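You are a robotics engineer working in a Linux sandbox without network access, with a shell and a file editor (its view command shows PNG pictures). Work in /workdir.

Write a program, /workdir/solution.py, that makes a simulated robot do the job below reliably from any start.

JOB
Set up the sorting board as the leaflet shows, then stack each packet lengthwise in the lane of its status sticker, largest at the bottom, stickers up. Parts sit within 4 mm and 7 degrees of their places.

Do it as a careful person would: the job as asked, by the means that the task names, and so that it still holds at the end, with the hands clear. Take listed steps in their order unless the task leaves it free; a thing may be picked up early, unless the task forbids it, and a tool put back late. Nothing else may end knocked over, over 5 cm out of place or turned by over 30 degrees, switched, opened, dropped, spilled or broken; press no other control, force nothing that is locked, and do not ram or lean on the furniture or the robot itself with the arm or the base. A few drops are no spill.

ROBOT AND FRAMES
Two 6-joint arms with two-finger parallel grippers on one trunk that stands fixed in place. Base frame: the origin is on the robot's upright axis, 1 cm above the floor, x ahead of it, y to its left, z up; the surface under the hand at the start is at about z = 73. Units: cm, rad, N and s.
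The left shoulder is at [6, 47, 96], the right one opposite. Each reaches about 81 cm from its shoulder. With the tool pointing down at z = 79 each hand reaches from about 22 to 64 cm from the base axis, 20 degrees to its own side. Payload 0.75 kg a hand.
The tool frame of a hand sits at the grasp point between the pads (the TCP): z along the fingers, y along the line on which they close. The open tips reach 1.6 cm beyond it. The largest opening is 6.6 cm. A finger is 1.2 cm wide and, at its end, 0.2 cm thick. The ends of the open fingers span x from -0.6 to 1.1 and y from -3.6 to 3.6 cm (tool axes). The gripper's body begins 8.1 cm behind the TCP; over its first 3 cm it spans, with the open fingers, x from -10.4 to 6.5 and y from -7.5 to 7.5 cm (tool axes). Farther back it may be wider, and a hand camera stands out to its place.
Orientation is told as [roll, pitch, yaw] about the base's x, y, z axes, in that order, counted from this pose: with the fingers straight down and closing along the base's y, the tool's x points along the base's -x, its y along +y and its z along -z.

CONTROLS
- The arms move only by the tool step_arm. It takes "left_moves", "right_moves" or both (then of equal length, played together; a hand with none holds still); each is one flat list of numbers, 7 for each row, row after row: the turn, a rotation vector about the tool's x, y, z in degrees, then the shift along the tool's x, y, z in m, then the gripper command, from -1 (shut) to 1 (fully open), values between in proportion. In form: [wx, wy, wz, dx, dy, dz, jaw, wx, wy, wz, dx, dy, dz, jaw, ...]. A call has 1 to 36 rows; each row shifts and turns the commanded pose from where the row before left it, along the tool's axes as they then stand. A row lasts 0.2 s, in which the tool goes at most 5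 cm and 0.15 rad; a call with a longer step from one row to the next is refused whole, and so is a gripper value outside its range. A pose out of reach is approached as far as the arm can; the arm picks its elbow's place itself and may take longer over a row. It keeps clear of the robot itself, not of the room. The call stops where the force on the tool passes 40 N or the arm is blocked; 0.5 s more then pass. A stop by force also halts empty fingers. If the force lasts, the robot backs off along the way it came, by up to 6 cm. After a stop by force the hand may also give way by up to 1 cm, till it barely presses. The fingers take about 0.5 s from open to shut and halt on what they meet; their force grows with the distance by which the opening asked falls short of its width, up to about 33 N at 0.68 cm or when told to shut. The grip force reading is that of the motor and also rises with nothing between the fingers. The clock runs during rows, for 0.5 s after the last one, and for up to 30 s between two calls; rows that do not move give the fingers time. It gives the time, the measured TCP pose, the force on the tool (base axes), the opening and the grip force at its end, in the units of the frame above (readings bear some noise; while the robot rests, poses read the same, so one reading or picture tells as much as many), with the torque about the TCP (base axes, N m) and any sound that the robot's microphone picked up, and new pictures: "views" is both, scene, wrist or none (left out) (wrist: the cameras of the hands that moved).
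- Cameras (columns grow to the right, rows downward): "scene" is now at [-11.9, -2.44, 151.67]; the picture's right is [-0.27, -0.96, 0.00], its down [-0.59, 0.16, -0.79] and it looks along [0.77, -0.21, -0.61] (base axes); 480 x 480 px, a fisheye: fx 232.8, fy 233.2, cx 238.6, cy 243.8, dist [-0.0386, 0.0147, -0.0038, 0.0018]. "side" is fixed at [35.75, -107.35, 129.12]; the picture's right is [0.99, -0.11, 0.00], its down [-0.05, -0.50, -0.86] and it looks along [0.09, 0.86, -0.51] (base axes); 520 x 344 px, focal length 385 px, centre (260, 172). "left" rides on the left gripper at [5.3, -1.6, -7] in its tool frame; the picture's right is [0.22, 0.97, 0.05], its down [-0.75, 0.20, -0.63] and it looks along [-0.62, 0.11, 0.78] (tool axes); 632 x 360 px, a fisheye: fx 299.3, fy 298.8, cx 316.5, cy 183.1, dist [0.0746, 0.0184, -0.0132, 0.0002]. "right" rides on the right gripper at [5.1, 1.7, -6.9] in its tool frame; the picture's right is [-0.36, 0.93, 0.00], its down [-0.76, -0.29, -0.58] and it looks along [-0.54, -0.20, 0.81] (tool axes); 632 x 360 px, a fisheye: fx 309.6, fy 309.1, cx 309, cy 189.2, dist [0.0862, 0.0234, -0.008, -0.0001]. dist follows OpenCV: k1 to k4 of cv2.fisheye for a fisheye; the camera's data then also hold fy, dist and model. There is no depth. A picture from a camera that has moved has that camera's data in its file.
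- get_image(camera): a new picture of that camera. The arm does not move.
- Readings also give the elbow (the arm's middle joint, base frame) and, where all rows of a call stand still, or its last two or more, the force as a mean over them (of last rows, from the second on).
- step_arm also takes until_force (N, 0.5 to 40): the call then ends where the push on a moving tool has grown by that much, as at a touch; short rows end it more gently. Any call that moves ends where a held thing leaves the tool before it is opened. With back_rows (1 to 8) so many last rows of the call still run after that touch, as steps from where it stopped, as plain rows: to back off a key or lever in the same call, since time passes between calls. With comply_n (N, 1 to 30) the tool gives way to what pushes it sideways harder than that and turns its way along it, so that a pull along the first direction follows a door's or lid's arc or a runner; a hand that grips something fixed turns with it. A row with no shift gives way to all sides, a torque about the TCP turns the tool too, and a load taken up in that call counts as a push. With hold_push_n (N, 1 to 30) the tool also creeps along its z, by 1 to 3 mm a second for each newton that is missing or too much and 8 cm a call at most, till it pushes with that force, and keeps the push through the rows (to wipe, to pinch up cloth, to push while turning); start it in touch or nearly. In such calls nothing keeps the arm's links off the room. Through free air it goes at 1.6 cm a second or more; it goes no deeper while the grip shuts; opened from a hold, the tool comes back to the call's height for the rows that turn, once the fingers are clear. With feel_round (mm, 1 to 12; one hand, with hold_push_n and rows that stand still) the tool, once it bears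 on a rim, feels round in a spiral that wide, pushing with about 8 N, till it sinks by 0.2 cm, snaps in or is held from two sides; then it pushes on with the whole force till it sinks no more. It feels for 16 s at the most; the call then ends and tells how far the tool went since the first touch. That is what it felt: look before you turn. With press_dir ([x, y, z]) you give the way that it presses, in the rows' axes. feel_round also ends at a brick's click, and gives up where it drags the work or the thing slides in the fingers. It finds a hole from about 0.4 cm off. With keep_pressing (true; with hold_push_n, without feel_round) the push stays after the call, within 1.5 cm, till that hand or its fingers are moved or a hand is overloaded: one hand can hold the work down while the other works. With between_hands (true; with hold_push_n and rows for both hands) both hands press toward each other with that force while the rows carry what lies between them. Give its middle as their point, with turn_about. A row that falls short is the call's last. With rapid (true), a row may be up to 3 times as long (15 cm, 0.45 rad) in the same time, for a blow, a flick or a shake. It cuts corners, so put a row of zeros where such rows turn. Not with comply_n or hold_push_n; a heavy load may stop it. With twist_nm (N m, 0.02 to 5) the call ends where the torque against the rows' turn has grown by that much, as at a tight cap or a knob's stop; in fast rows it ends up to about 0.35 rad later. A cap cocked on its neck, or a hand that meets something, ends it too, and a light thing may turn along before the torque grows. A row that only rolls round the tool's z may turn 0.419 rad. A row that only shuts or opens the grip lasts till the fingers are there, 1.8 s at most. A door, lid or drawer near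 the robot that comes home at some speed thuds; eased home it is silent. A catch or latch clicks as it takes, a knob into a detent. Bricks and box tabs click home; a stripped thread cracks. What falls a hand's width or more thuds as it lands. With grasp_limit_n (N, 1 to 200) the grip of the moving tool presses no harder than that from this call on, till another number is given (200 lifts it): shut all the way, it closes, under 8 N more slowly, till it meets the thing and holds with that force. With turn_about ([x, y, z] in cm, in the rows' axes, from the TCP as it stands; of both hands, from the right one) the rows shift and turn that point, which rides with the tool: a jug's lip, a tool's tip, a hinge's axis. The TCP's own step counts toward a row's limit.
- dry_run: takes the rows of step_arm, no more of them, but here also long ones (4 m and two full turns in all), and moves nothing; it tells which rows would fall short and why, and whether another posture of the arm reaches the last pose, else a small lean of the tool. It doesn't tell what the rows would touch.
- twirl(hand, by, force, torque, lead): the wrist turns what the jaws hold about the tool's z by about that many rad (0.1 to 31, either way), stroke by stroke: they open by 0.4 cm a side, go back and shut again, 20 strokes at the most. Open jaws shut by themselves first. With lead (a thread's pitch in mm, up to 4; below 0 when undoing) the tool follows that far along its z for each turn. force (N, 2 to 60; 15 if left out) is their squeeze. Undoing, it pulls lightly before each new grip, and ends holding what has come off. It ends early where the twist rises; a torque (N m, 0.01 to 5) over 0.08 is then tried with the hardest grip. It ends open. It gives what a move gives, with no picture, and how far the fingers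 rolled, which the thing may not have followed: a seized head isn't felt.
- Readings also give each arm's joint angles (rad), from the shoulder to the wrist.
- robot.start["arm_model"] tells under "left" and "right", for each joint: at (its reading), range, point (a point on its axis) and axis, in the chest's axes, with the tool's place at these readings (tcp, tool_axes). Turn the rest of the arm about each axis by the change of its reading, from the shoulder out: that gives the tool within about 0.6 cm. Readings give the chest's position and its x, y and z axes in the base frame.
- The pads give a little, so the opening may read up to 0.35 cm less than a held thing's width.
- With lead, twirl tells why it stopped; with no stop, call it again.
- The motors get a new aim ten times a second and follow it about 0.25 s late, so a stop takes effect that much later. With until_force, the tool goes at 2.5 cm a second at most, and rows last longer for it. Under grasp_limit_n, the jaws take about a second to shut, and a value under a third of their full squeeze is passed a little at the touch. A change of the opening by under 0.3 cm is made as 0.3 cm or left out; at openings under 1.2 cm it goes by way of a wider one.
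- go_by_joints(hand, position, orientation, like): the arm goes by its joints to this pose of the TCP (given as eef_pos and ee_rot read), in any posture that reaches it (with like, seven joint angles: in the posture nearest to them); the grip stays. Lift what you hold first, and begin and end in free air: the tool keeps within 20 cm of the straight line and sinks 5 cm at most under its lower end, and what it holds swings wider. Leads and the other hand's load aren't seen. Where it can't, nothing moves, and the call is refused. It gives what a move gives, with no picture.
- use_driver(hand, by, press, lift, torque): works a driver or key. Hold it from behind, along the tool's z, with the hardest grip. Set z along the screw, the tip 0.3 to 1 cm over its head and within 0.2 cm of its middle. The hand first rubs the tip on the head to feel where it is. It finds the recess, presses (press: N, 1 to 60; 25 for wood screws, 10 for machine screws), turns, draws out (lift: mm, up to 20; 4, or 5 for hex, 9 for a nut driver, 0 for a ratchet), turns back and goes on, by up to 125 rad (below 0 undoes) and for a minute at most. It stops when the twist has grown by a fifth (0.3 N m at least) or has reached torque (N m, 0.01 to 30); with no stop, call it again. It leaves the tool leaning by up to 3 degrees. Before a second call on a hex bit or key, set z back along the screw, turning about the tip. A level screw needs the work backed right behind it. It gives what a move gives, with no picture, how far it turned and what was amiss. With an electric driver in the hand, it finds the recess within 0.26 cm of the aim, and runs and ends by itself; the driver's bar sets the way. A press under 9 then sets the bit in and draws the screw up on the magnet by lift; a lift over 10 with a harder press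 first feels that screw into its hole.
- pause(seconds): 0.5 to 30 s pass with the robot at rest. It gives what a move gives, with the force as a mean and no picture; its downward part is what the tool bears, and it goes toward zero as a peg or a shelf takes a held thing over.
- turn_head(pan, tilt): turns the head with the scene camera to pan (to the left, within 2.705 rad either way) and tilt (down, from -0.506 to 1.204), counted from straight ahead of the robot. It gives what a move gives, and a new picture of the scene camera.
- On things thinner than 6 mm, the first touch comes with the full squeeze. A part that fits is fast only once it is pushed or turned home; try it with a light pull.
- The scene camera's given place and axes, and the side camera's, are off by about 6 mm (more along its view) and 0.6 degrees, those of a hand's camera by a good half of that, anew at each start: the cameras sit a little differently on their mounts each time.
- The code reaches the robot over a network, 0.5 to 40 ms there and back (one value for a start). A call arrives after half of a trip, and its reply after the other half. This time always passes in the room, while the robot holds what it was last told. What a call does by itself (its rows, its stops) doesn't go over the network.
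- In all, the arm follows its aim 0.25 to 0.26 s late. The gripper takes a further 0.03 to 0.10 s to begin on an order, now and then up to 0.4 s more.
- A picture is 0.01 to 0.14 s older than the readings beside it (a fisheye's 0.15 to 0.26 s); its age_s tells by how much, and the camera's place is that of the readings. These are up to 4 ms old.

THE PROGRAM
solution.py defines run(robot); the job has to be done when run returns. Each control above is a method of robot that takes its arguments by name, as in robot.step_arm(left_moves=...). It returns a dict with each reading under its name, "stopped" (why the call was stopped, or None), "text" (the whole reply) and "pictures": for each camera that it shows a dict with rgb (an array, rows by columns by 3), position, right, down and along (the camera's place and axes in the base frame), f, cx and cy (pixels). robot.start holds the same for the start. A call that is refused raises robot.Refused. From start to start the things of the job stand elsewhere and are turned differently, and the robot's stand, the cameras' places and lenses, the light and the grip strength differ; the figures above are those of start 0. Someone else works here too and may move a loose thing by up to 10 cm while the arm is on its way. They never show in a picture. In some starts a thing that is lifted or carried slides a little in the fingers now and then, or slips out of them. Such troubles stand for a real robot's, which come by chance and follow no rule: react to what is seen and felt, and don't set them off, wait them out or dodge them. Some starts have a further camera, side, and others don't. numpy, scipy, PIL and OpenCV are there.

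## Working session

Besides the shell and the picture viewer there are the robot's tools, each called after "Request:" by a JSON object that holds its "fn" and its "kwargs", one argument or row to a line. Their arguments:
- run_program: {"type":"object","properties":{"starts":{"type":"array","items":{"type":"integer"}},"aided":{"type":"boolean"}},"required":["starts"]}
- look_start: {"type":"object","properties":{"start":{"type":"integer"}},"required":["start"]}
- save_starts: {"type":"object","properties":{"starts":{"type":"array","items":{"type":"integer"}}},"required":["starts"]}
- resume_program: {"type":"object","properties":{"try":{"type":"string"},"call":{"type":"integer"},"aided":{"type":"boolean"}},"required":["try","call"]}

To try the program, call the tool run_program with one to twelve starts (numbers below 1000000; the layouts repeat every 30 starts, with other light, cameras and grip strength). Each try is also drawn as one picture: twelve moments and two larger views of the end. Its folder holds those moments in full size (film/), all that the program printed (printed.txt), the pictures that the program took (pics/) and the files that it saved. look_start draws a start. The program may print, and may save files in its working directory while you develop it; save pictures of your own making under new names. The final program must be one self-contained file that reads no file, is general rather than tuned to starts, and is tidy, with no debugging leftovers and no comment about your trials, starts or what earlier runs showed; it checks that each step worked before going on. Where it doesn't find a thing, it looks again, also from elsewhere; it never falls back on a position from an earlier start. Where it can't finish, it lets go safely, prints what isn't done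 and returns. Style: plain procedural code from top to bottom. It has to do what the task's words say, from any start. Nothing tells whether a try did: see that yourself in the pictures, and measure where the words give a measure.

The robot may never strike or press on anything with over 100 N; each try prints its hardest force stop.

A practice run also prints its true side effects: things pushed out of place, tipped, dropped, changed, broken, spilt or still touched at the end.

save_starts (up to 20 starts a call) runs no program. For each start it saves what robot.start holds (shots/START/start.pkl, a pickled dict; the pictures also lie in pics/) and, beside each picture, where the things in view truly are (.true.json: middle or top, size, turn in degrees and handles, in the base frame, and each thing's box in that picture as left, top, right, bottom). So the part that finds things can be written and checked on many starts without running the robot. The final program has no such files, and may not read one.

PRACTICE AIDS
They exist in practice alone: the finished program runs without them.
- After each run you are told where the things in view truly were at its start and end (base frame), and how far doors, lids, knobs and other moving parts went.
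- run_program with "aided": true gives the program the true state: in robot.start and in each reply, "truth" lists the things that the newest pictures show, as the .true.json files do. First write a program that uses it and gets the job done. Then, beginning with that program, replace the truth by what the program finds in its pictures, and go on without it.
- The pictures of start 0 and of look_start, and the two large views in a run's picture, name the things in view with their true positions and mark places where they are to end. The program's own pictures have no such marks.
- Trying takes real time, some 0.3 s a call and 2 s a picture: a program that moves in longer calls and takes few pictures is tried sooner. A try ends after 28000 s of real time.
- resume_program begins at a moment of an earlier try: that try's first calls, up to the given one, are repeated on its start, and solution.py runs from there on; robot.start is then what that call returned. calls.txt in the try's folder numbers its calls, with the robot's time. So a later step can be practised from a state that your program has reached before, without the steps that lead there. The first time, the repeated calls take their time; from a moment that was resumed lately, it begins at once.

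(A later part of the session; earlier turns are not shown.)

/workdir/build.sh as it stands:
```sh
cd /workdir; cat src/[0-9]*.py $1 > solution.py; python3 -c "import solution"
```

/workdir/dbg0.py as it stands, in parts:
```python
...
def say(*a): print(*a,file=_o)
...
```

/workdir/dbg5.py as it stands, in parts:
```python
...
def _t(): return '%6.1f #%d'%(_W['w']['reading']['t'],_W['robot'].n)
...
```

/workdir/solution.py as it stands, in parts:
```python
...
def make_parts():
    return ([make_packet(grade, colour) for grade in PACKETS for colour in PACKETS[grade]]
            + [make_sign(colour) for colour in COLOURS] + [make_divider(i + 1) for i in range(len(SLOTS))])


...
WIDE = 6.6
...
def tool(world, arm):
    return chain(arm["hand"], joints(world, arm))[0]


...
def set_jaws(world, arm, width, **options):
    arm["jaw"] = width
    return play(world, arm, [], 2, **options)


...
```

```bash
cd /workdir && cat src/50_calibrate.py src/62_leaflet.py src/64_stock.py
```

```text
# ---------------------------------------------------------------- looking and calibrating

SIGHT = np.array([-0.37, 0, 0.93])
# The board's place, turn and scale, then for each arm its joints' offsets and its camera's place and turn.
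UNCERTAINTIES = np.r_[2, 2, 1, 0.04, 0.03, ([0.012] * 3 + [0.06] * 3 + [0.4] * 3 + [0.005] * 3) * 2]


def hand_view(world, arm):
    view = make_view(world["robot"].get_image(camera=arm["hand"])["pictures"][arm["hand"]])
    view.update(hand=arm["hand"], read=joints(world, arm) - arm["offsets"], opening=opening(world, arm),
                paint=paints(view["rgb"], arm["white"]))
    return locate_view(arm, view)


def locate_view(arm, view):
    view["T"], view["free"] = arm["camera"], np.ones_like(view["free"])
    blank_out(view, finger_pieces(view["opening"]), 3)
    view["T"] = chain(arm["hand"], view["read"] + arm["offsets"])[0] @ arm["camera"]
    return view


def head_view(world, pan, tilt):
    world["reading"] = world["robot"].turn_head(pan=pan, tilt=tilt)
    world["reading"] = world["robot"].pause(seconds=0.5)
    return make_view(world["robot"].get_image(camera="scene")["pictures"]["scene"])


def find_board(view):
    """Fits the board in a picture of the head: a bright floor between two dark rails."""
    x, y = np.meshgrid(np.arange(20, 95, 0.5), np.arange(-75, 75, 0.5), indexing="ij")
    grey = np.log(sample(view["rgb"], project(view, np.stack([x, y, 0 * x + 75], -1))).min(-1) + 10)
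    a, b = np.meshgrid(np.arange(-20, 20.1, 0.5), np.arange(-26, 26.1, 0.5), indexing="ij")
    guesses = []
    for yaw in np.arange(-21, 22, 3) * DEG:
        along, across = np.abs(a * np.cos(yaw) + b * np.sin(yaw)), np.abs(b * np.cos(yaw) - a * np.sin(yaw))
        floor, rails = (along < 6.5) & (across < 20), (np.abs(along - 9) < 1) & (across < 21)
        score = cv2.filter2D(grey, -1, floor / floor.sum() - rails / rails.sum())
        i = np.argmax(score)
        guesses.append((score.flat[i], pose((x.flat[i], y.flat[i], 74.5), turn(yaw * Z))))
    guesses.sort(key=lambda guess: -guess[0])
    modes = np.diag([0.8, 1.5, 0, 0, 0, 0.03, 0.035])[[0, 1, 5, 6]]
    fits = [fit_edges([view], BOARD_EDGES, T, 0.985, modes, BOARD_BOXES) for _, T in guesses[:3]]
    return max(fits, key=lambda fit: fit["support"])


def viewpoints(world, arm, targets, distances, count, lean):
    """Free tool poses in reach from which the hand's camera sees one of the targets past the fingers."""
    random, many = world["random"], 12 * count
    angles = random.uniform([-180, -lean, -0.7 * lean], [180, 0.5 * lean, 0.7 * lean], (many, 3))
    axes = Rotation.from_euler("ZYX", angles, degrees=True).as_matrix() @ FINGERS_DOWN
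    ahead = arm["camera"][:3, 3] + random.uniform(*distances, (many, 1)) * SIGHT
    poses = pose(random.choice(targets, many) - np.einsum("nij,nj->ni", axes, ahead), axes)
    poses = poses[reachable(arm, poses, 2)][:2 * count]
    return poses[room_for(world, arm, solve(arm["hand"], poses), WIDE) > 3.5][:count] if len(poses) else poses


def imagined_view(arm, T):
    return {**arm["lens"], "T": T @ arm["camera"]}


def in_order(world, arm, poses):
    """The poses as a short tour."""
    here, left, tour = joints(world, arm), list(poses), []
    while left:
        tour.append(left.pop(np.argmin(np.abs(solve(arm["hand"], np.array(left)) - here) @ [2, 1, 1, 1, 1, 1])))
        here = solve(arm["hand"], tour[-1])
    return tour


def fit_board_in_view(world, view, shift, angle, others=()):
    """Fits the board as if the hand, and not the board, were off by about that much."""
    board = world["board"]
    modes = modes_about(view["T"][:3, 3] + 5 * Z, board[:3, 3], np.diag([shift] * 3 + [angle] * 3))
    return fit_edges([view], BOARD_EDGES, board, world["scale"], modes, BOARD_BOXES, others)


def sighting(view, fit, floor):
    """A fit, kept as a pose relative to the camera with a weight for its errors."""
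    spread = np.linalg.inv(fit["information"][:6, :6] / 4 + 1e-3 * np.eye(6))
    noise = modes_about(view["T"][:3, 3], fit["T"][:3, 3], np.diag(floor))
    axes = np.kron(np.eye(2), view["T"][:3, :3])
    return {"hand": view["hand"], "read": view["read"], "seen": inverse(view["T"]) @ fit["T"], "scale": fit["scale"],
            "weight": np.linalg.cholesky(np.linalg.inv(spread + noise.T @ noise)).T @ axes}


def calibrate(world):
    """Solves for the board's pose and scale, the joints' offsets and the cameras' mounts."""
    first, first_scale = world["first_board"]

    def unpack(mix):
        x = mix * UNCERTAINTIES
        arms = {hand: (y[:6], twisted(world["arms"][hand]["mounted"], y[6:]))
                for hand, y in zip(HANDS, np.split(x[5:], 2))}
        return twisted(first, np.r_[x[:3], 0, 0, x[3]]), first_scale + x[4], arms

    def errors(mix):
        board, scale, arms = unpack(mix)
        out = []
        for s in world["sightings"]:
            offsets, camera = arms[s["hand"]]
            expected = inverse(camera)
            if s["read"] is not None:
                expected = expected @ inverse(chain(s["hand"], s["read"] + offsets)[0]) @ board
                expected[:3, 3] *= s["scale"] / scale
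            out.append(s["weight"] @ twist_between(s["seen"], expected))
        return np.array(out)

    mix = world["calibration"]
    for limit in (30, 8, 3, 3, 3):
        error = errors(mix)
        weight = np.repeat(1 / (1 + (error ** 2).sum(1) / limit ** 2), 6)
        rate = np.array([(errors(mix + 1e-4 * e) - error).ravel() / 1e-4 for e in np.eye(len(mix))])
        mix = mix - np.linalg.solve((rate * weight) @ rate.T + np.eye(len(mix)), (rate * weight) @ error.ravel() + mix)
    world["calibration"] = mix
    world["board"], world["scale"], arms = unpack(mix)
    for hand in HANDS:
        world["arms"][hand]["offsets"], world["arms"][hand]["camera"] = arms[hand]
    return np.linalg.norm(errors(mix), axis=1)


def sight_fingers(world, arm, views):
    """Measures the camera's place in the hand on the open fingers, in the mean of some pictures."""
    mean = {**views[0], "T": arm["camera"], "read": None, "free": np.ones_like(views[0]["free"]),
            "rgb": np.mean([v["rgb"] for v in views], 0, np.float32)}
    fit = fit_edges([mean], finger_edges(WIDE), pose(), 1, 0.4 * np.eye(6)[:3])
    if fit["support"] > 0.6:
        world["sightings"] = [s for s in world["sightings"] if s["hand"] != arm["hand"] or s["read"] is not None]
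        world["sightings"].append(sighting(mean, fit, [0.01] * 3 + [0.001] * 3))
        calibrate(world)
    arm["lens"].update(T=arm["camera"], free=np.ones_like(mean["free"]))
    blank_out(arm["lens"], finger_pieces(WIDE), 6)


def calibrate_arm(world, arm):
    """Looks at the board from postures that differ as much as they can. Gives the views."""
    targets = apply(world["board"], [(-2, y, 0) for y in range(-15, 16, 3)])
    poses = viewpoints(world, arm, targets, (21, 34), 250, 45)
    postures = solve(arm["hand"], poses) * [2.5, 1, 1, 1.5, 1.5, 0.6]
    nearest = np.linalg.norm(postures - np.median(postures, 0), axis=1)
    index, nearest, views, good = nearest.argmin(), np.full(len(poses), np.inf), [], 0
    for _ in range(16):
        travel(world, arm, poses[index])
        views.append(hand_view(world, arm))
        if good < 2:
            sight_fingers(world, arm, views)
        view = locate_view(arm, views[-1])
        fit = fit_board_in_view(world, view, *((0.4, 0.02) if good > 2 else (0.9, 0.055)))
        if fit["support"] > 0.55 and fit["count"] > 150:
            world["sightings"].append(sighting(view, fit, [0.02] * 3 + [0.001] * 3))
            misfit = calibrate(world)
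            good = sum(m < 5 for m, s in zip(misfit, world["sightings"]) if s["hand"] == arm["hand"]) - 1
        if good >= 9:
            break
        nearest = np.minimum(nearest, np.linalg.norm(postures - postures[index], axis=1))
        index = nearest.argmax()
    sight_fingers(world, arm, views)
    return views if good >= 5 else []


def balance_white(world, arm, views):
    """Takes the board's floor for white, and reads the views' paints anew."""
    floor = apply(world["board"], [(x, y, 0) for x in range(-6, 7, 2) for y in range(-18, 17, 2)])
    seen = [sample(view["rgb"], project(view, floor))[in_sight(view, project(view, floor))] for view in views]
    arm["white"] = np.median(np.concatenate(seen), 0)
    for view in views:
        view["paint"] = paints(view["rgb"], arm["white"])


def survey(world, arm, spots, times, most):
    """Takes pictures until the hand's camera has seen each spot that many times."""
    poses, sees = viewpoints(world, arm, spots, (27, 40), 300, 30), []
    for T in poses:
        view = imagined_view(arm, T)
        ray = view["T"][:3, 3] - spots
        sees.append(in_sight(view, project(view, spots), 10) & (unit(ray)[:, 2] > 0.6))
    wanted, chosen, fresh = np.full(len(spots), float(times)), [], np.ones(len(poses))
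    while len(poses) and len(chosen) < most and (np.dot(sees, wanted) * fresh).max() > 0.01 * len(spots):
        index = np.argmax(np.dot(sees, wanted ** 2) * fresh)
        chosen.append(poses[index])
        wanted = np.maximum(wanted - sees[index], 0)
        fresh *= np.linalg.norm((poses - poses[index])[:, :3] @ arm["camera"][:, 3], axis=1) > 7
    views = []
    for T in in_order(world, arm, chosen):
        travel(world, arm, T)
        views.append(hand_view(world, arm))
    return views


def table_spots(world):
    return apply(world["board"], [(x, y, 2) for x in range(-30, 25, 3) for y in range(-57, 58, 3)
                                  if abs(y) > 20 or x < 10])


def survey_table(world):
    spots, views = table_spots(world), []
    for hand, arm in world["arms"].items():
        park(world, world["arms"][OTHER[hand]])
        views += survey(world, arm, spots[spots[:, 1] * SIDE[hand] > -2], 4, 12)
    return views


def get_bearings(world):
    """Finds the board and calibrates both arms on it. Gives the views, or none if that failed."""
    for arm in world["arms"].values():
        arm.update(offsets=np.zeros(6), camera=arm["mounted"])
        park(world, arm)
    for pan, tilt in ((0, 0.9), (0.3, 0.8), (-0.3, 1.0)):
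        fit = find_board(head_view(world, pan, tilt))
        if fit["support"] > 0.4:
            break
    else:
        return []
    world.update(board=fit["T"], scale=fit["scale"], first_board=(fit["T"], fit["scale"]), sightings=[],
                 calibration=np.zeros(len(UNCERTAINTIES)),
                 leaflet=placed(LEAFLET_BOXES, leaflet_behind(fit["T"] @ pose(-2.5 * X)), 1.3))
    views = []
    for arm in sorted(world["arms"].values(), key=lambda arm: -SIDE[arm["hand"]] * fit["T"][1, 3]):
        taken = [locate_view(arm, view) for view in calibrate_arm(world, arm)]
        if not taken:
            return []
        balance_white(world, arm, taken)
        views += taken
        park(world, arm)
    return [locate_view(world["arms"][view["hand"]], view) for view in views]


def make_world(robot):
    world = {"robot": robot, "reading": robot.start, "board": pose((55, 0, 75)), "scale": 1.0, "parts": make_parts(),
             "leaflet": [], "racks": [], "table": None, "order": None, "surveyed": False, "failures": [],
             "random": np.random.default_rng(1)}
    world["arms"] = {hand: make_arm(world, hand) for hand in HANDS}
    return world


# ---------------------------------------------------------------- the leaflet
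# Its frame lies in the middle of its lower edge, with x up the sheet and z out of it. The plan
# is its dark picture of the finished board from above.

LEAFLET_SIZE, LEAFLET_LEAN = (28.3, 39.8), 30 * DEG
PLAN_MIDDLE, PLAN_SIZE, PLAN_LANES = np.array([6.0, -14.3, 0]), (3.95, 8.55), (2.95, 0.95, -1.05, -3.05)
LEAFLET_BOXES = [block(0, LEAFLET_SIZE[0], -LEAFLET_SIZE[1] / 2, LEAFLET_SIZE[1] / 2, -12, 0.2)]


def leaflet_edges():
    sheet = np.concatenate(outline(LEAFLET_SIZE[0] / 2, -LEAFLET_SIZE[1] / 2, LEAFLET_SIZE[1] / 2, 0, 1))[::3]
    plan = np.concatenate(outline(PLAN_SIZE[0] / 2, -PLAN_SIZE[1] / 2, PLAN_SIZE[1] / 2, 0, -1))
    sheet[:, 0] += LEAFLET_SIZE[0] / 2
    plan[:, :3] += PLAN_MIDDLE
    return np.r_[sheet, plan]


def leaflet_behind(board):
    return board @ pose((12, 0, 0.5 - PLATE), turn((LEAFLET_LEAN - np.pi / 2) * Y))


def fit_leaflet(world, views):
    """Fits the leaflet, which leans somewhere behind the board."""
    sheet, edges = leaflet_behind(world["board"]), leaflet_edges()
    points = apply(sheet, edges[:, :3])
    views = sorted(views, key=lambda view: -unit(view["T"][:3, 3] - points) @ sheet[:3, 2]
                   @ in_sight(view, project(view, points)))[:8]
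    modes = np.diag([1.0, 1.5, 0.1, 0, 0.01, 0.06, 0.04])
    return max((fit_edges(views, edges, sheet @ pose(y * Y), 1.05, modes) for y in range(-12, 13, 3)),
               key=lambda fit: fit["support"])


def read_leaflet(world, views):
    """Finds the leaflet and reads the order of the lanes from its plan. Tells whether that was clear."""
    fit, votes = fit_leaflet(world, views), np.zeros((len(LANES), len(COLOURS)))
    patch = np.array([(x, y, 0) for x in np.linspace(-0.9, 0, 7) for y in np.linspace(-0.45, 0.45, 9)])
    spots = apply(fit["T"], fit["scale"] * np.array([PLAN_MIDDLE + y * Y + patch for y in PLAN_LANES]))
    for view in views:
        if unit(view["T"][:3, 3] - spots[0, 0]) @ fit["T"][:3, 2] > 0.45:
            seen = np.where(in_sight(view, project(view, spots)), sample(view["paint"], project(view, spots), 0), PLAIN)
            votes += (seen[..., None] == np.arange(len(COLOURS))).mean(1)
            votes[:, 0] += 0.2 * (seen == BROWN).mean(1)
    lanes = range(len(LANES))
    ranking = sorted((np.prod(votes[lanes, order] + 0.1), order) for order in itertools.permutations(lanes))
    (second, _), (best, order) = ranking[-2:]
    if fit["support"] < 0.4 or best < 10 * second:
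        return False
    world.update(order=[COLOURS[i] for i in order], leaflet=placed(LEAFLET_BOXES, fit["T"], fit["scale"]))
    return True


# ---------------------------------------------------------------- taking stock

RACK_BOXES = [block(-3, 3, -6.5, 6.5, -RACK_PLATE, 0), block(-1.9, 1.9, -4.6, 4.6, 0, 1.0)]


def table_evidence(world, views):
    middle = np.r_[world["board"][:2, 3], table_height(world)]
    return gather_evidence(views, middle - (35, 58, 0), middle + (28, 58, 6.7))


def reread_leaflet(world, views, arm):
    """Tries the leaflet again with more pictures by one hand."""
    spots = apply(leaflet_behind(world["board"]), [(x, y, 0) for x in range(0, 15, 2) for y in range(-28, 5, 2)])
    make_way(world, arm)
    views += survey(world, arm, spots, 5, 6)
    return read_leaflet(world, views)


def take_stock(world):
    """Calibrates, reads the leaflet and finds the parts. Tells whether the work can begin."""
    views = get_bearings(world) or get_bearings(world)
    if not views:
        return False
    views += survey_table(world)
    if not (read_leaflet(world, views) or any(reread_leaflet(world, views, arm) for arm in world["arms"].values())):
        return False
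    evidence = table_evidence(world, views)
    for part in world["parts"]:
        fit = find_part(world, views, evidence, part)
        if fit and fit["score"] > 0.25:
            part["T"] = fit["T"]
    world["surveyed"] = True
    note_table(world)
    assign_seats(world)
    return True


def note_table(world):
    """The table spans at least the things that stand on it, and each sign stands on a rack."""
    feet = np.concatenate([corners(box) for box in kit_boxes(world) if box is not world["leaflet"][0]])
    world["table"] = cv2.convexHull(feet[:, :2].astype(np.float32))
    for part in world["parts"]:
        if part["kind"] == "sign" and is_upright(part):
            world["racks"] += placed(RACK_BOXES, part["T"], world["scale"])


def assign_seats(world):
    """Gives each part its pose on the board and its step: dividers, signs, then packets by size."""
    scale, lengthwise, stacks = world["scale"], turn(-np.pi / 2 * Z), dict.fromkeys(COLOURS, 0.0)
    dividers = [part for part in world["parts"] if part["kind"] == "divider"]
    for part, y in zip(sorted(dividers, key=lambda part: 0 if part["T"] is None else -part["T"][1, 3]), SLOTS):
        part.update(seat=pose(scale * y * Y, lengthwise), step=0)
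    for colour, y in zip(world["order"], LANES):
        for part in [part for part in world["parts"] if part["colour"] == colour]:
            if part["kind"] == "sign":
                part.update(seat=pose(scale * (POCKET_X * X + y * Y)), step=1)
            else:
                part.update(seat=pose(scale * (y * Y + stacks[colour] * Z), lengthwise),
                            step=2 + list(PACKETS).index(part["name"].split()[0]))
                stacks[colour] += part["size"][2]


def ways_round(part, T):
    """Signs and dividers may sit either way round."""
    return [T] if part["kind"] == "packet" else [T, T @ HALF_TURN]


def middle_of(world, part):
    return apply(part["T"], part["size"][2] * world["scale"] / 2 * Z)


def is_upright(part):
    return part["T"] is not None and part["T"][2, 2] > 0.95


def is_near_seat(world, part, distance, angle=5.5 * DEG):
    if part["T"] is None:
        return False
    middle, seat = pose(part["size"][2] * world["scale"] / 2 * Z), world["board"] @ part["seat"]
    twists = [twist_between(way @ middle, part["T"] @ middle) for way in ways_round(part, seat)]
    return any(np.linalg.norm(t[:3] * [1, 1, 0.6]) < distance and np.linalg.norm(t[3:]) < angle for t in twists)


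def is_seated(world, part):
    """A part that was accepted counts as seated until it is clearly out of place."""
    return is_near_seat(world, part, 0.33 if part["accepted"] else 0.2)
```

```bash
cd /workdir && cat src/60_find.py src/61_lines.py
```

```text
# ---------------------------------------------------------------- finding parts

CELL = 0.5
# A paint, a range of its hue in degrees, and the least depth of colour in that range.
HUES = ((BROWN, -85, -36, 0.17), (0, -108, -81, 0.26), (0, -108, -73.5, 0.52), (0, -108, -66, 0.9),
        (1, 100, 181, 0.28), (2, -178, -112, 0.26), (3, -30, 35, 0.33), (3, -40, 0, 0.44), (3, -49, 0, 0.58))


def paints(rgb, white):
    """The paint of each pixel, by its hue: an index into COLOURS, PLAIN or BROWN."""
    r, g, b = np.moveaxis(np.log(cv2.GaussianBlur(rgb, (0, 0), 0.8) * (white.mean() / white) + 8), -1, 0)
    hue, depth = np.arctan2(b - g, r - g) / DEG, np.hypot(r - g, b - g)
    out = np.full(hue.shape, PLAIN, np.uint8)
    for paint, low, high, least in HUES:
        out[(hue > low) & (hue < high) & (depth > least)] = paint
    return out


def gather_evidence(views, low, high):
    """For each cell of a block of space: the share of views that show each paint there, and the
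    strength and doubled direction of the level edges on which the views agree."""
    x, y, levels = (np.arange(a, b, CELL) for a, b in zip(low, high))
    floor = np.stack(np.meshgrid(x, y, [0.0], indexing="ij"), -1)[:, :, 0]
    fine = (3 * len(y), 3 * len(x))
    votes = np.zeros((len(levels), len(x), len(y), 8), np.float32)
    relief = np.zeros((len(levels),) + fine[::-1], np.float32)
    for view in views:
        grey = np.log(view["rgb"].mean(2, np.float32) + 15)
        detail = np.tanh((cv2.GaussianBlur(grey, (0, 0), 0.8) - cv2.GaussianBlur(grey, (0, 0), 2.5)) / 0.05)
        for i, z in enumerate(levels):
            ray = view["T"][:3, 3] - floor - z * Z
            pixels = project(view, floor + z * Z).astype(np.float32)
            weight = np.float32(in_sight(view, pixels) * np.clip(unit(ray)[..., 2] - 0.45, 0, 0.35))
            votes[i] += np.eye(8, dtype=np.float32)[cv2.remap(view["paint"], pixels, None, 0)] * weight[..., None]
            relief[i] += (cv2.remap(detail, cv2.resize(pixels, fine), None, cv2.INTER_LINEAR)
                          * cv2.resize(cv2.erode(weight, None), fine))
    for i in range(len(levels)):
        total = votes[i].sum(-1) + 0.1
        votes[i] /= total[..., None]
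        dx, dy = np.gradient(cv2.GaussianBlur(relief[i] / cv2.resize(total + 0.3, fine), (0, 0), 0.7))
        tensor = cv2.GaussianBlur(np.dstack([dy * dy - dx * dx, -2 * dx * dy, dx * dx + dy * dy]), (0, 0), 1.5)
        votes[i, ..., 6:] = (tensor[..., :2] / (tensor[..., 2:] + 0.08 ** 2))[1::3, 1::3]
    return {"low": np.array(low), "cells": np.ascontiguousarray(votes.transpose(1, 2, 0, 3))}


def likeness(evidence, part, axes, places):
    """How well the evidence agrees with the part in each of many poses."""
    cells, edges, skin = evidence["cells"], part["edges"][::len(part["edges"]) // 70], part["skin"]

    def cells_of(rows, origins=places):
        spots = np.tensordot(axes, rows[:, :3] * evidence["scale"], (2, 1)) + (origins - evidence["low"])[..., None]
        return np.ravel_multi_index(np.moveaxis((spots / CELL + 0.5).astype(int), 1, 0), cells.shape[:3], "clip")

    index, (u, v) = 8 * cells_of(edges), np.moveaxis(np.tensordot(axes[:, :2], edges[:, 3:6], (2, 1)), 1, 0)
    score = (cells.take(index + 6) * (u * u - v * v) + cells.take(index + 7) * 2 * u * v).mean(1)
    score -= 0.5 * ~evidence["open"].take(cells_of(part["size"] * [Z / 2], places + CELL * Z)[:, 0])
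    if not part["colour"]:
        return score
    upward = np.maximum(axes[:, 2] @ skin[:, 3:6].T, part["kind"] == "sign")
    weight = skin[:, 7] * np.maximum(upward + 0.4 * (skin[:, 7] > 0), 0)
    agreement = (cells.take(8 * cells_of(skin) + skin[:, 6].astype(int)) * weight).sum(1)
    return 0.6 * score + agreement / np.maximum(weight, 0).sum(1)


def resting(world, part, axes):
    """How high the part's origin lies above its lowest corner, for one or many orientations."""
    points = np.concatenate([corners(box) for box in part["boxes"]]) * world["scale"]
    return -(axes[..., 2, :] @ points.T).min(-1)


def batches(count):
    """Slices of a long list, to keep the use of memory low."""
    return [slice(i, i + 1000) for i in range(0, count, 1000)]


def guess_poses(world, evidence, part, rests, rough):
    """Likely poses, best first: on the table, or (rough) also tilted and on top of other things."""
    random, cells, count = world["random"], evidence["cells"], 4000 if part["colour"] and not rough else 20000
    skin = part["skin"]
    rows = skin[(skin[:, 7] > 0) & (skin[:, 6] != PLAIN)] if part["colour"] else part["edges"]
    floor = table_height(world) + RACK_PLATE * (part["kind"] == "sign") / 2
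    axes = Rotation.from_euler("z", random.uniform(-np.pi, np.pi, count)).as_matrix() @ random.choice(rests, count)
    tilts = random.normal(size=(count, 3)) * [1, 1, 0] * rough * random.choice([0, 0.2, 0.5], (count, 1))
    axes = Rotation.from_rotvec(tilts).as_matrix() @ axes
    upward = (axes[some, 2] @ rows[:, 3:6].T * (part["kind"] == "packet") for some in batches(count))
    anchor = np.concatenate([rows[(up + 0.3 * random.random(up.shape)).argmax(1)] for up in upward])
    lever = np.einsum("nij,nj->ni", axes, anchor[:, :3] * world["scale"])
    channel = anchor[:, 6].astype(int) if part["colour"] else np.full(count, 6)
    places = np.zeros((count, 3))
    for c in np.unique(channel):
        chance = (evidence["open"] * (cells[..., c] if c < 6 else np.linalg.norm(cells[..., 6:], axis=-1)) ** 4).ravel()
        picks = np.searchsorted(np.cumsum(chance, dtype=float)[:-1], random.random((channel == c).sum()) * chance.sum())
        places[channel == c] = evidence["low"] + CELL * np.transpose(np.unravel_index(picks, cells.shape[:3]))
    places -= lever
    for stride, keep in ((1.0, 60), (0.7, 40), (0.5, 30), (0.3, 20), (0.2, 20), (0, 12)):
        lowest = floor + resting(world, part, axes)
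        places[:, 2] = np.maximum(places[:, 2], lowest) if rough else lowest
        score = np.concatenate([likeness(evidence, part, axes[some], places[some]) for some in batches(len(axes))])
        marks = np.c_[places, axes[..., 1] * (part["kind"] == "packet"), 2 * axes[..., 2]]
        best = distinct_best(score, marks, 1.3, keep)
        if not stride:
            return [(score[i], pose(places[i], axes[i])) for i in best]
        noise = random.normal(size=(len(best), 40, 6)) * stride * [1, 1, rough, 0.15 * rough, 0.15 * rough, 0.15]
        noise[:, 0] = 0
        places = np.repeat(places[best], 40, 0) + noise[..., :3].reshape(-1, 3)
        axes = Rotation.from_rotvec(noise[..., 3:].reshape(-1, 3)).as_matrix() @ np.repeat(axes[best], 40, 0)


def paint_match(world, views, part, T, others):
    """The share of the part's visible skin that shows the right paint between its print; less if little is visible."""
    skin, right, seen = part["skin"][part["skin"][:, 7] > 0], 0, 0.3
    points = apply(T, skin[:, :3] * world["scale"])
    for view in views:
        eye, spots = view["T"][:3, 3], project(view, points[:, None] + 0.5 * CORNERS)
        facing = (unit(eye - points) * (skin[:, 3:6] @ T[:3, :3].T)).sum(1)
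        weight = skin[:, 7] * np.maximum(facing - 0.1, 0) * in_sight(view, spots).all(1) * ~hidden(eye, points, others)
        right += weight @ np.minimum(2 * (sample(view["paint"], spots, cv2.INTER_NEAREST) == skin[:, 6:7]).mean(1), 1)
        seen += weight.sum()
    return right / seen


def stray_print(world, views, part, T):
    """The share of a sign's print that, in this pose, lies on the blank strip at its foot."""
    y, z = np.meshgrid(np.arange(-2.6, 2.7, 0.15), np.arange(0.5, 5.4, 0.15))
    stray, total = 0.0, 1.0
    for view in views:
        facing = unit(view["T"][:3, 3] - T[:3, 3]) @ T[:3, 0]
        face = np.dstack([0 * y + np.sign(facing) * SIGN_SIZE[0] / 2, y, z])
        pixels = project(view, apply(T, face * world["scale"]))
        painted = in_sight(view, pixels) & (sample(view["paint"], pixels, 0) == COLOURS.index(part["colour"]))
        seen = cv2.erode(cv2.dilate(np.uint8(painted), np.ones((5, 5))), np.ones((9, 9)))
        grey = np.log(sample(view["rgb"], pixels).mean(2) + 10)
        strokes = cv2.morphologyEx(grey, cv2.MORPH_BLACKHAT, np.ones((7, 7)))
        ink = np.clip(strokes - 0.04, 0, 0.1) * seen * max(abs(facing) - 0.25, 0)
        stray, total = stray + ink[z < 1.9].sum(), total + ink.sum()
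    return stray / total


def best_views(world, views, part, T, others, count=6):
    def worth(view):
        _, points, _, _, _ = edges_in_view(view, part["edges"][::5], T, world["scale"], part["opaque"], others)
        return len(points) / np.linalg.norm(view["T"][:3, 3] - T[:3, 3]) ** 1.5

    return sorted(views, key=worth, reverse=True)[:count]


def screens(world, part, T):
    """The opaque boxes that may hide some of a part in this pose."""
    boxes = placed(BOARD_BOXES[:-1], world["board"], world["scale"])
    for other in world["parts"]:
        if other is not part and other["T"] is not None:
            boxes += placed(other["opaque"], other["T"], world["scale"])
    near = gaps(apply(T, CORNERS * 2 * part["size"])[None], boxes)[0] < 12
    return [box for box, keep in zip(boxes, near) if keep]


def fit_part(world, views, part, T, modes):
    """Fits a part's edges about a pose. "score" tells how well edges and paints agree; "rank" counts print too."""
    others = screens(world, part, T)
    views = best_views(world, views, part, T, others)
    fit = fit_edges(views, part["edges"], T, world["scale"], modes, part["opaque"], others)
    fit["paint"] = paint_match(world, views, part, fit["T"], others) if part["colour"] else 0.85
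    fit["score"] = fit["support"] * max(fit["paint"], fit["support"] - 0.1) * (fit["count"] > 25)
    fit["rank"] = fit["score"] * (1 - stray_print(world, views, part, fit["T"]) if part["kind"] == "sign" else 1)
    return fit


def fit_any_way(world, views, part, T, modes):
    """Like fit_part, for a part that may be turned so that its outline looks much the same."""
    ways = [T, T @ HALF_TURN]
    if part["kind"] == "sign":
        ways = [T @ about(part["size"][2] * world["scale"] / 2 * Z, turn(k * np.pi / 2 * X)) for k in range(4)]
    return max((fit_part(world, views, part, way, modes) for way in ways), key=lambda fit: fit["rank"])


def is_vacant(world, part, T, slack):
    """Whether the part in this pose cuts no deeper than that into anything but a pocket."""
    core = apply(T, (CORNERS * [1, 0.85, 1] + Z / 2) * part["size"] * world["scale"])
    return gaps(core[None], kit_boxes(world, part)[len(LANES):]).min() > -slack


def mark_open(world, evidence):
    """Notes which cells lie off all the things that are known."""
    shape = evidence["cells"].shape[:3]
    evidence.update(scale=world["scale"], open=np.ones(shape, bool))
    for box in kit_boxes(world):
        span = (corners((box[0], box[1] + 1.2)) - evidence["low"]) / CELL
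        window = tuple(slice(*np.clip([int(a), int(b) + 2], 0, n)) for a, b, n in zip(span.min(0), span.max(0), shape))
        spots = evidence["low"] + CELL * np.moveaxis(np.mgrid[window], 0, -1)
        evidence["open"][window] &= (np.abs(apply(inverse(box[0]), spots)) > box[1] / 2 + [0.6, 0.6, 0.3]).any(-1)


def find_part(world, views, evidence, part, fallen=False):
    """The best fit of a part in the evidence, or None."""
    mark_open(world, evidence)
    guesses = guess_poses(world, evidence, part, part["rests"] if fallen else part["rests"][:1], fallen)
    guesses = [guess for guess in guesses if is_vacant(world, part, guess[1], 1.2)]
    tilt = 0.08 if fallen else 0.004
    modes = np.diag([0.3, 0.3, 0.2 + tilt, tilt, tilt, 0.07])
    fits = [fit_part(world, views, part, T, modes)
            for score, T in guesses[:4 + 2 * fallen] if score > max(0.2, 0.75 * guesses[0][0])]
    if fallen:
        fits = [fit_any_way(world, views, part, fit["T"], modes) for fit in fits]
    fits = [fit for fit in fits if fit["paint"] > 0.3 and is_vacant(world, part, fit["T"], 0.45)]
    return max(fits, key=lambda fit: fit["rank"], default=None)


# ---------------------------------------------------------------- finding a fallen divider
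# A divider has no colour, but long straight edges. Each view is laid out as a plan of the table's
# plane, in which these stay straight. Places and directions in a plan are complex numbers.

GRAIN = 0.11
RIDGES = np.array([(0, 0, DIVIDER_SIZE[2])] + [(side * DIVIDER_SIZE[0] / 2, 0, FOOT_TOP / 2) for side in (1, -1)])


def without_known_edges(world, view):
    """A copy of a view in which the edges of the board and of the known parts are not to be used."""
    known = [(BOARD_EDGES, BOARD_BOXES, world["board"])]
    known += [(np.concatenate(box_edges(size / world["scale"])), [], T @ pose(-size * Z / 2))
              for T, size in placed(BOARD_BOXES[-2:], world["board"], world["scale"])]
    known += [(part["edges"], part["opaque"], part["T"]) for part in world["parts"] if part["T"] is not None]
    free = view["free"].copy()
    for edges, own, T in known:
        index, points, _, _, _ = edges_in_view(view, edges, T, world["scale"], own, [])
        along = 0.3 * edges[index, 3:6] @ T[:3, :3].T
        dashes = project(view, np.stack([points - along, points + along], 1))
        cv2.polylines(free, np.round(dashes).astype(np.int32), False, 0, 3)
    return {**view, "free": free}


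def make_plan(world, view, low, high):
    """The straight edges in a view that belong to nothing known, and a map of their doubled directions."""
    x, y = np.meshgrid(np.arange(low[0], high[0], GRAIN), np.arange(low[1], high[1], GRAIN))
    grey = sample(view["rgb"].mean(2, np.float32), project(view, np.dstack([x, y, 0 * x + low[2]])))
    found = cv2.createLineSegmentDetector(1, 0.7, 0.6, 0.8).detect(np.uint8(88 * np.log(grey / 15 + 1)))[0]
    ends = np.reshape([] if found is None else found, (-1, 2, 2))
    lines, eye = low + GRAIN * np.pad(ends, ((0, 0), (0, 0), (0, 1))), view["T"][:3, 3]
    fresh = in_sight(without_known_edges(world, view), project(view, np.linspace(lines[:, 0], lines[:, 1], 9)))
    usable = (fresh.mean(0) > 0.6) & (np.linalg.norm(lines[:, 1] - lines[:, 0], axis=1) > 1)
    usable &= ~hidden(eye, lines.mean(1), world["racks"] + world["leaflet"], 1)
    field = np.zeros(x.shape + (2,), np.float32)
    for a, b in ends[usable]:
        doubled = 2 * np.arctan2(*(b - a)[::-1].astype(float))
        cv2.line(field, np.round(a).astype(int), np.round(b).astype(int), (np.cos(doubled), np.sin(doubled)), 3)
    return {"eye": eye, "low": low, "lines": lines[usable],
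            "field": cv2.GaussianBlur(field, (0, 0), 1.5).view(np.complex64)[..., 0]}


def agreement(plans, points, directions):
    """For points with the directions of edges there: in how many plans they meet such an edge."""
    total = 0
    for plan in plans:
        ray = (points - plan["eye"]) / (points - plan["eye"])[..., 2:]
        cell = ((plan["eye"] - plan["low"] - ray * (plan["eye"] - plan["low"])[2]) / GRAIN + 0.5).astype(int)
        seen = plan["field"].take(np.ravel_multi_index((cell[..., 1], cell[..., 0]), plan["field"].shape, "clip"))
        doubled = ((directions - ray * directions[..., 2:]) @ [1, -1j, 0]) ** 2
        total += np.maximum((seen * doubled).real / (abs(doubled) + 1e-3), 0) ** 2
    return total


def lines_in_space(plans, count):
    """The middles and directions of the long edges on which the plans agree best."""
    heights, slopes = (grid.reshape(-1, 1) for grid in np.mgrid[0:8:0.2, -0.52:0.53:0.04])
    lines, found = [(np.linalg.norm(b - a), a, b, plan) for plan in plans for a, b in plan["lines"]], []
    for length, a, b, plan in sorted(lines, key=lambda line: -line[0])[:20 * len(plans)]:
        rises = np.maximum(heights + slopes * np.linspace(-0.5, 0.5, 7) * length, 0)[..., None]
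        points = np.linspace(a, b, 7) + (plan["eye"] - np.linspace(a, b, 7)) * rises / (plan["eye"] - a)[2]
        directions = unit(points[:, -1:] - points[:, :1])
        others = [other for other in plans if other is not plan]
        score = agreement(others, points, directions).mean(1) - abs(slopes[:, 0]) / 2
        best = score.argmax()
        found.append((score[best] * min(length, 12) ** 0.5 * (length < 25), points[best, 3], directions[best, 0]))
    return [line[1:] for line in sorted(found, key=lambda line: -line[0])[:count]]


def skeleton():
    """Samples of a divider's outline and their weights, which are negative where an edge must not go on."""
    _, half, top = np.array(DIVIDER_SIZE) * [1, 0.5, 1]
    lines = [(line(ridge - 7.5 * Y, ridge + 7.5 * Y, step=1.8), 1) for ridge in RIDGES]
    for end in (Y, -Y):
        lines += [(line(half * end + Z, half * end + top * Z, step=1), 1),
                  (line(*(RIDGES[1:] + FOOT_LENGTH / 2 * end), step=1), 1)]
        lines += [(line(ridge + (half + 1) * end, ridge + (half + 4) * end, step=1.5), -1) for ridge in RIDGES]
    return np.concatenate([rows for rows, _ in lines]), np.array([weight for rows, weight in lines for _ in rows])


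SKELETON, SKELETON_WEIGHTS = skeleton()


def outline_scores(world, plans, poses):
    axes = poses[:, :3, :3].transpose(0, 2, 1)
    points = poses[:, None, :3, 3] + world["scale"] * SKELETON[:, :3] @ axes
    return agreement(plans, points, SKELETON[:, 3:6] @ axes) @ SKELETON_WEIGHTS


def guess_by_lines(world, plans, part):
    """Likely poses of a divider, best first: it is turned and shifted about each long edge that the plans show."""
    ways = np.array([pose(shift * Y, turn(roll * DEG * Y)) @ pose(-world["scale"] * ridge)
                     for ridge in RIDGES for roll in range(0, 360, 6) for shift in np.arange(-4.5, 4.6, 1.5)])
    guesses = []
    for middle, along in lines_in_space(plans, 40):
        across = unit(np.cross(along, Z))
        poses = pose(middle, np.c_[across, along, np.cross(across, along)]) @ ways
        poses = poses[poses[:, 2, 3] - resting(world, part, poses[:, :3, :3]) > table_height(world) - 0.5]
        for T in poses[distinct_best(outline_scores(world, plans, poses), poses[:, :3, 2], 0.4, 3)]:
            for stride in (1, 0.6, 0.3):
                noise = world["random"].normal(size=(50, 6)) * stride * [0.1, 1, 0.1, 0.015, 0.05, 0.015]
                noise[0] = 0
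                near = T @ pose(noise[:, :3], Rotation.from_rotvec(noise[:, 3:]).as_matrix())
                T = near[outline_scores(world, plans, near).argmax()]
            guesses.append(T)
    guesses = np.reshape([T for T in guesses if can_rest(world, part, T, 0.8)], (-1, 4, 4))
    marks = np.c_[guesses[:, :3, 3], 4 * guesses[:, :3, 2]]
    return guesses[distinct_best(outline_scores(world, plans, guesses), marks, 1.4, 5)]


def can_rest(world, part, T, slack):
    """Whether the part in this pose is over the table and touches something, but cuts into nothing."""
    pieces = np.array([corners((B, size * [1, 0.9, 1])) for B, size in placed(part["boxes"], T, world["scale"])])
    return (-slack < gaps(pieces, obstacles(world, part)).min() < slack + 0.3
            and cv2.pointPolygonTest(world["table"], pieces[0, :, :2].mean(0).tolist(), True) > -3.5)


def find_divider(world, views, low, high, part):
    """The pose of a divider that stands or lies in any way in a region, or None."""
    plans, options = [make_plan(world, view, np.r_[low[:2] - 5, table_height(world)], high + 5) for view in views], []
    for guess in guess_by_lines(world, plans, part):
        fit = fit_part(world, views, part, guess, np.diag([0.2, 0.2, 0.2, 0.04, 0.04, 0.03]))
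        points = apply(fit["T"], world["scale"] * SKELETON[SKELETON_WEIGHTS > 0, :3])
        shown = sum(in_sight(view, project(view, points)).sum() for view in views)
        share = outline_scores(world, plans, fit["T"][None])[0] / (shown + len(points))
        options.append((share * fit["support"], fit["T"]))
    return max([(0.075, None)] + options, key=lambda option: option[0])[1]
```

```bash
cd /workdir && sh build.sh && cat > lint.py <<'E'
import ast,re,collections
s=open('solution.py').read(); t=ast.parse(s)
loads=collections.Counter(n.id for n in ast.walk(t) if isinstance(n,ast.Name) and isinstance(n.ctx,ast.Load))
for n in t.body:
    names=[n.name] if isinstance(n,ast.FunctionDef) else [m.id for m in ast.walk(n) if isinstance(m,ast.Name) and isinstance(m.ctx,ast.Store)]
    for k in names:
        if not loads[k] and k!='run': print('unused',k)
    if isinstance(n,ast.FunctionDef):
        L={m.id for m in ast.walk(n) if isinstance(m,ast.Name) and isinstance(m.ctx,ast.Load)}
        S={m.id for m in ast.walk(n) if isinstance(m,ast.Name) and isinstance(m.ctx,ast.Store)}|{a.arg for m in ast.walk(n) if isinstance(m,ast.arguments) for a in m.args}
        if S-L-{'_'}: print(n.name,'unused local',S-L-{'_'})
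keys=collections.Counter(re.findall(r'"([a-z_]+)"',s)+re.findall(r'[( ]([a-z_]+)=',s))
print([k for k in set(re.findall(r'"([a-z_]+)"',s)) if keys[k]==1])
print('long',[i for i,l in enumerate(s.split('\n')) if len(l)>120],'lines',s.count('\n'),repr(s[-30:]))
d=collections.Counter(n.name for n in t.body if isinstance(n,ast.FunctionDef)); print([k for k in d if d[k]>1],len(d))
E
python3 lint.py
```

```text
make_sign unused local {'place', 'normal'}
['_eef_pos', 'fy', 'medium', '_wrist_force', 'down', 'along', 'cx', '_ee_rot', '_opening', '_moves', 'dist', 'small', 'cy', 'large', 'z']
long [] lines 2308 'e"], "is not in its place")\n\n\n'
[] 202
```

```bash
cd /workdir && cat m98.py | head -30; python3 m98.py 2>&1 | tail -40 | cut -c1-170
```

```text
import glob,re
for f in sorted(glob.glob('runs/0[12]*/o.txt')):
    L=open(f).read().split('\n')
    for i,l in enumerate(L):
        if 'left the tool' in l:
            plan=[x for x in L[:i] if 'PLAN' in x]
            take=[x for x in L[:i] if '> take' in x]
            conf=[x for x in L[:i] if 'confirm' in x]
            name=' '.join(take[-1].split('> take')[1].split()[:2]) if take else ''
            ctx=[x for x in L[max(0,i-8):i] if re.search('> deliver|> lower|pinch|> hand_over',x)]
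            la=[x for x in L[i:i+40] if '> look_around' in x]
            fo=[x for x in L[i:i+140] if ('FOUND' in x or 'LOST' in x) and name in x]
            t0=[x for x in L[:i] if 'pinch' in x]
            print(f[5:16],name,'dt %.1f'%(float(l.split()[0])-float(t0[-1].split()[0])) if t0 else '',re.search('row \d+',l).group(0),re.sub('.*#\d+ +','',ctx[-1])[:9] if ctx else '',la[0].split('look_around')[1] if la else '',re.sub(' +',' ',fo[0].split(name)[1]) if fo else '')
/workdir/m98.py:14: SyntaxWarning: invalid escape sequence '\d'
  print(f[5:16],name,'dt %.1f'%(float(l.split()[0])-float(t0[-1].split()[0])) if t0 else '',re.search('row \d+',l).group(0),re.sub('.*#\d+ +','',ctx[-1])[:9] if ctx else 
/workdir/m98.py:14: SyntaxWarning: invalid escape sequence '\d'
  print(f[5:16],name,'dt %.1f'%(float(l.split()[0])-float(t0[-1].split()[0])) if t0 else '',re.search('row \d+',l).group(0),re.sub('.*#\d+ +','',ctx[-1])[:9] if ctx else 
013_start0/ divider 4  row 18   
013_start1/ divider 4  row 9 > lower l  
017_start36 small blue  row 8   [31.8 -2.  80.7]  packet [31.84 -1.21 73.47] up [ 0. -0. 1.]
017_start38 yellow sign  row 9   [ 54.7 -29.3  85.5]  [ 55.86 -26.69 74.88] up [-0.25 0.11 0.96]
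018_start37 divider 1 dt 0.0 row 11 pinch rig  [ 36.4 -31.8  85.4]  [ 36.44 -31.72 74.52] up [-0. -0. 1.]
018_start37 blue sign dt 0.0 row 11 pinch rig  [36.4 -9.5 82.6]  [33.13 -8.1 74.78] up [-1. 0.02 -0.01]
018_start68 red sign dt 0.0 row 5 pinch rig  [41.7 11.6 75.7] 
018_start68 large yellow dt 2.7 row 17 > deliver  [45.5 28.7 73.4]  packet
018_start68 large blue dt 12.7 row 8 > deliver  [63.1 -4.5 86.4]  packet [64.79 -4.85 79.65] up [ 0.02 0.16 -0.99]
019_start73 green sign dt 0.0 row 10 pinch lef  [68.8 13.1 86.1]  [68.59 10.72 76.48] up [ 0.97 0.02 -0.24]
019_start93 red sign dt 0.0 row 10 pinch lef  [71.  38.7 83.8]  [76.72 38.52 73.47] up [0.97 0.01 0.26]
021_start44 divider 3 dt 0.0 row 11 pinch rig  [ 35.2 -15.9  83.6]  [ 34.83 -15.37 73.3 ] up [0. 0. 1.]
021_start44 large blue dt 2.7 row 7 > deliver  [36.  -2.3 92.7]  packet [35.18 -2.16 73.44] up [ 0. -0. 1.]
022_start46 medium red dt 2.7 row 23 > deliver  [37.7 10.6 91.6]  packet [40.93 14.43 75.33] up [0.48 0.02 0.87]
022_start46 small green dt 0.0 row 11 pinch rig  [ 57.  -25.4  83. ]  packet [ 57.65 -25.61 73.88] up [0. 0. 1.]
022_start46 small red dt 0.0 row 11 pinch rig  [ 36.8 -32.7  82.6]  packet [ 37.62 -33.2 74. ] up [ 0. -0. 1.]
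022_start50 large yellow dt 2.8 row 15 > deliver  [ 48.7 -37.4  91.6]  packet [ 51.22 -40.39 74.68] up [-0. 0. 1.]
024_start54 medium red dt 0.0 row 11 pinch rig  [30.1  1.4 84.4]  packet [29.98 1.71 74.84] up [-0. -0. 1.]
024_start54 small red dt 0.0 row 11 pinch rig  [ 45.  -43.3  83.6]  packet [ 44.41 -43.2 74.73] up [-0. 0. 1.]
024_start55 divider 2 dt 0.0 row 10 pinch rig  [ 33.8 -21.5  84.3]  [ 33.81 -20.59 74.72] up [0.01 0. 1. ]
024_start55 large blue dt 0.0 row 11 pinch rig  [ 44.2 -38.   85.9]  packet [ 43.12 -37.48 74.83] up [-0. -0. 1.]
024_start55 medium green dt 0.0 row 11 pinch rig  [33.6  4.2 83.9]  packet [33.74 4.7 74.89] up [-0. -0. 1.]
024_start76 divider 3 dt 0.0 row 11 pinch lef  [31.3 26.  84.4]  [31.49 24.86 74.01] up [-0. 0. 1.]
024_start76 large yellow dt 0.0 row 9 pinch lef  [36.1 -7.5 83.6]  packet [36.88 -8.76 74.16] up [-0. -0. 1.]
024_start76 small red dt 0.0 row 11 pinch rig  [ 56.3 -18.2  83.1]  packet [ 56.78 -18.46 74. ] up [0. 0. 1.]
025_start60 divider 3 dt 2.7 row 5 > deliver  [ 35.8 -27.6  87.9] 
026_start61 large green dt 0.0 row 11 pinch rig  [ 35.8 -35.8  85. ]  packet [ 35.55 -35.54 74.21] up [ 0. -0. 1.]
026_start64 large yellow dt 0.0 row 11 pinch rig  [ 32.  -46.8  84.9]  packet [ 32.16 -46.93 74.92] up [-0. 0. 1.]
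026_start65 divider 3 dt 2.7 row 9 > deliver  [30.8 15.6 93.9] 
```

```bash
cd /workdir && cat > dbg10.py <<'E'

_f9=follow; _r9=np.random.default_rng(int(time.time()*1000)%100000)
_names=[p['name'] for p in make_parts()]
_todo={n:int(_r9.integers(8,36)) for n in list(_r9.choice([n for n in _names if 'sign' in n],2,False))+list(_r9.choice([n for n in _names if 'packet' in n],3,False))}
def follow(w,a,path,free=True):
    p=a['held']
    if p and p['name'] in _todo and free:
        n=_todo[p['name']]; _todo[p['name']]-=len(path)
        if n<len(path):
            del _todo[p['name']]
            _f9(w,a,path[:n+1],free); say(_t(),'STOPPED TEST DROP',p['name'],tool(w,a)[:3,3].round(1))
            set_jaws(w,a,min(a['width']+1.5,WIDE)); set_jaws(w,a,0); return False
    return _f9(w,a,path,free)
_BAD=24; _LIMIT=4200
E
cat > build.sh <<'E'
cd /workdir; cat src/[0-9]*.py $1 | python3 -c "import sys; print(sys.stdin.read().rstrip())" > solution.py; python3 -c "import solution"
E
sh build.sh "dbg0.py dbg5.py dbg10.py"
```

```text
(no output)
```

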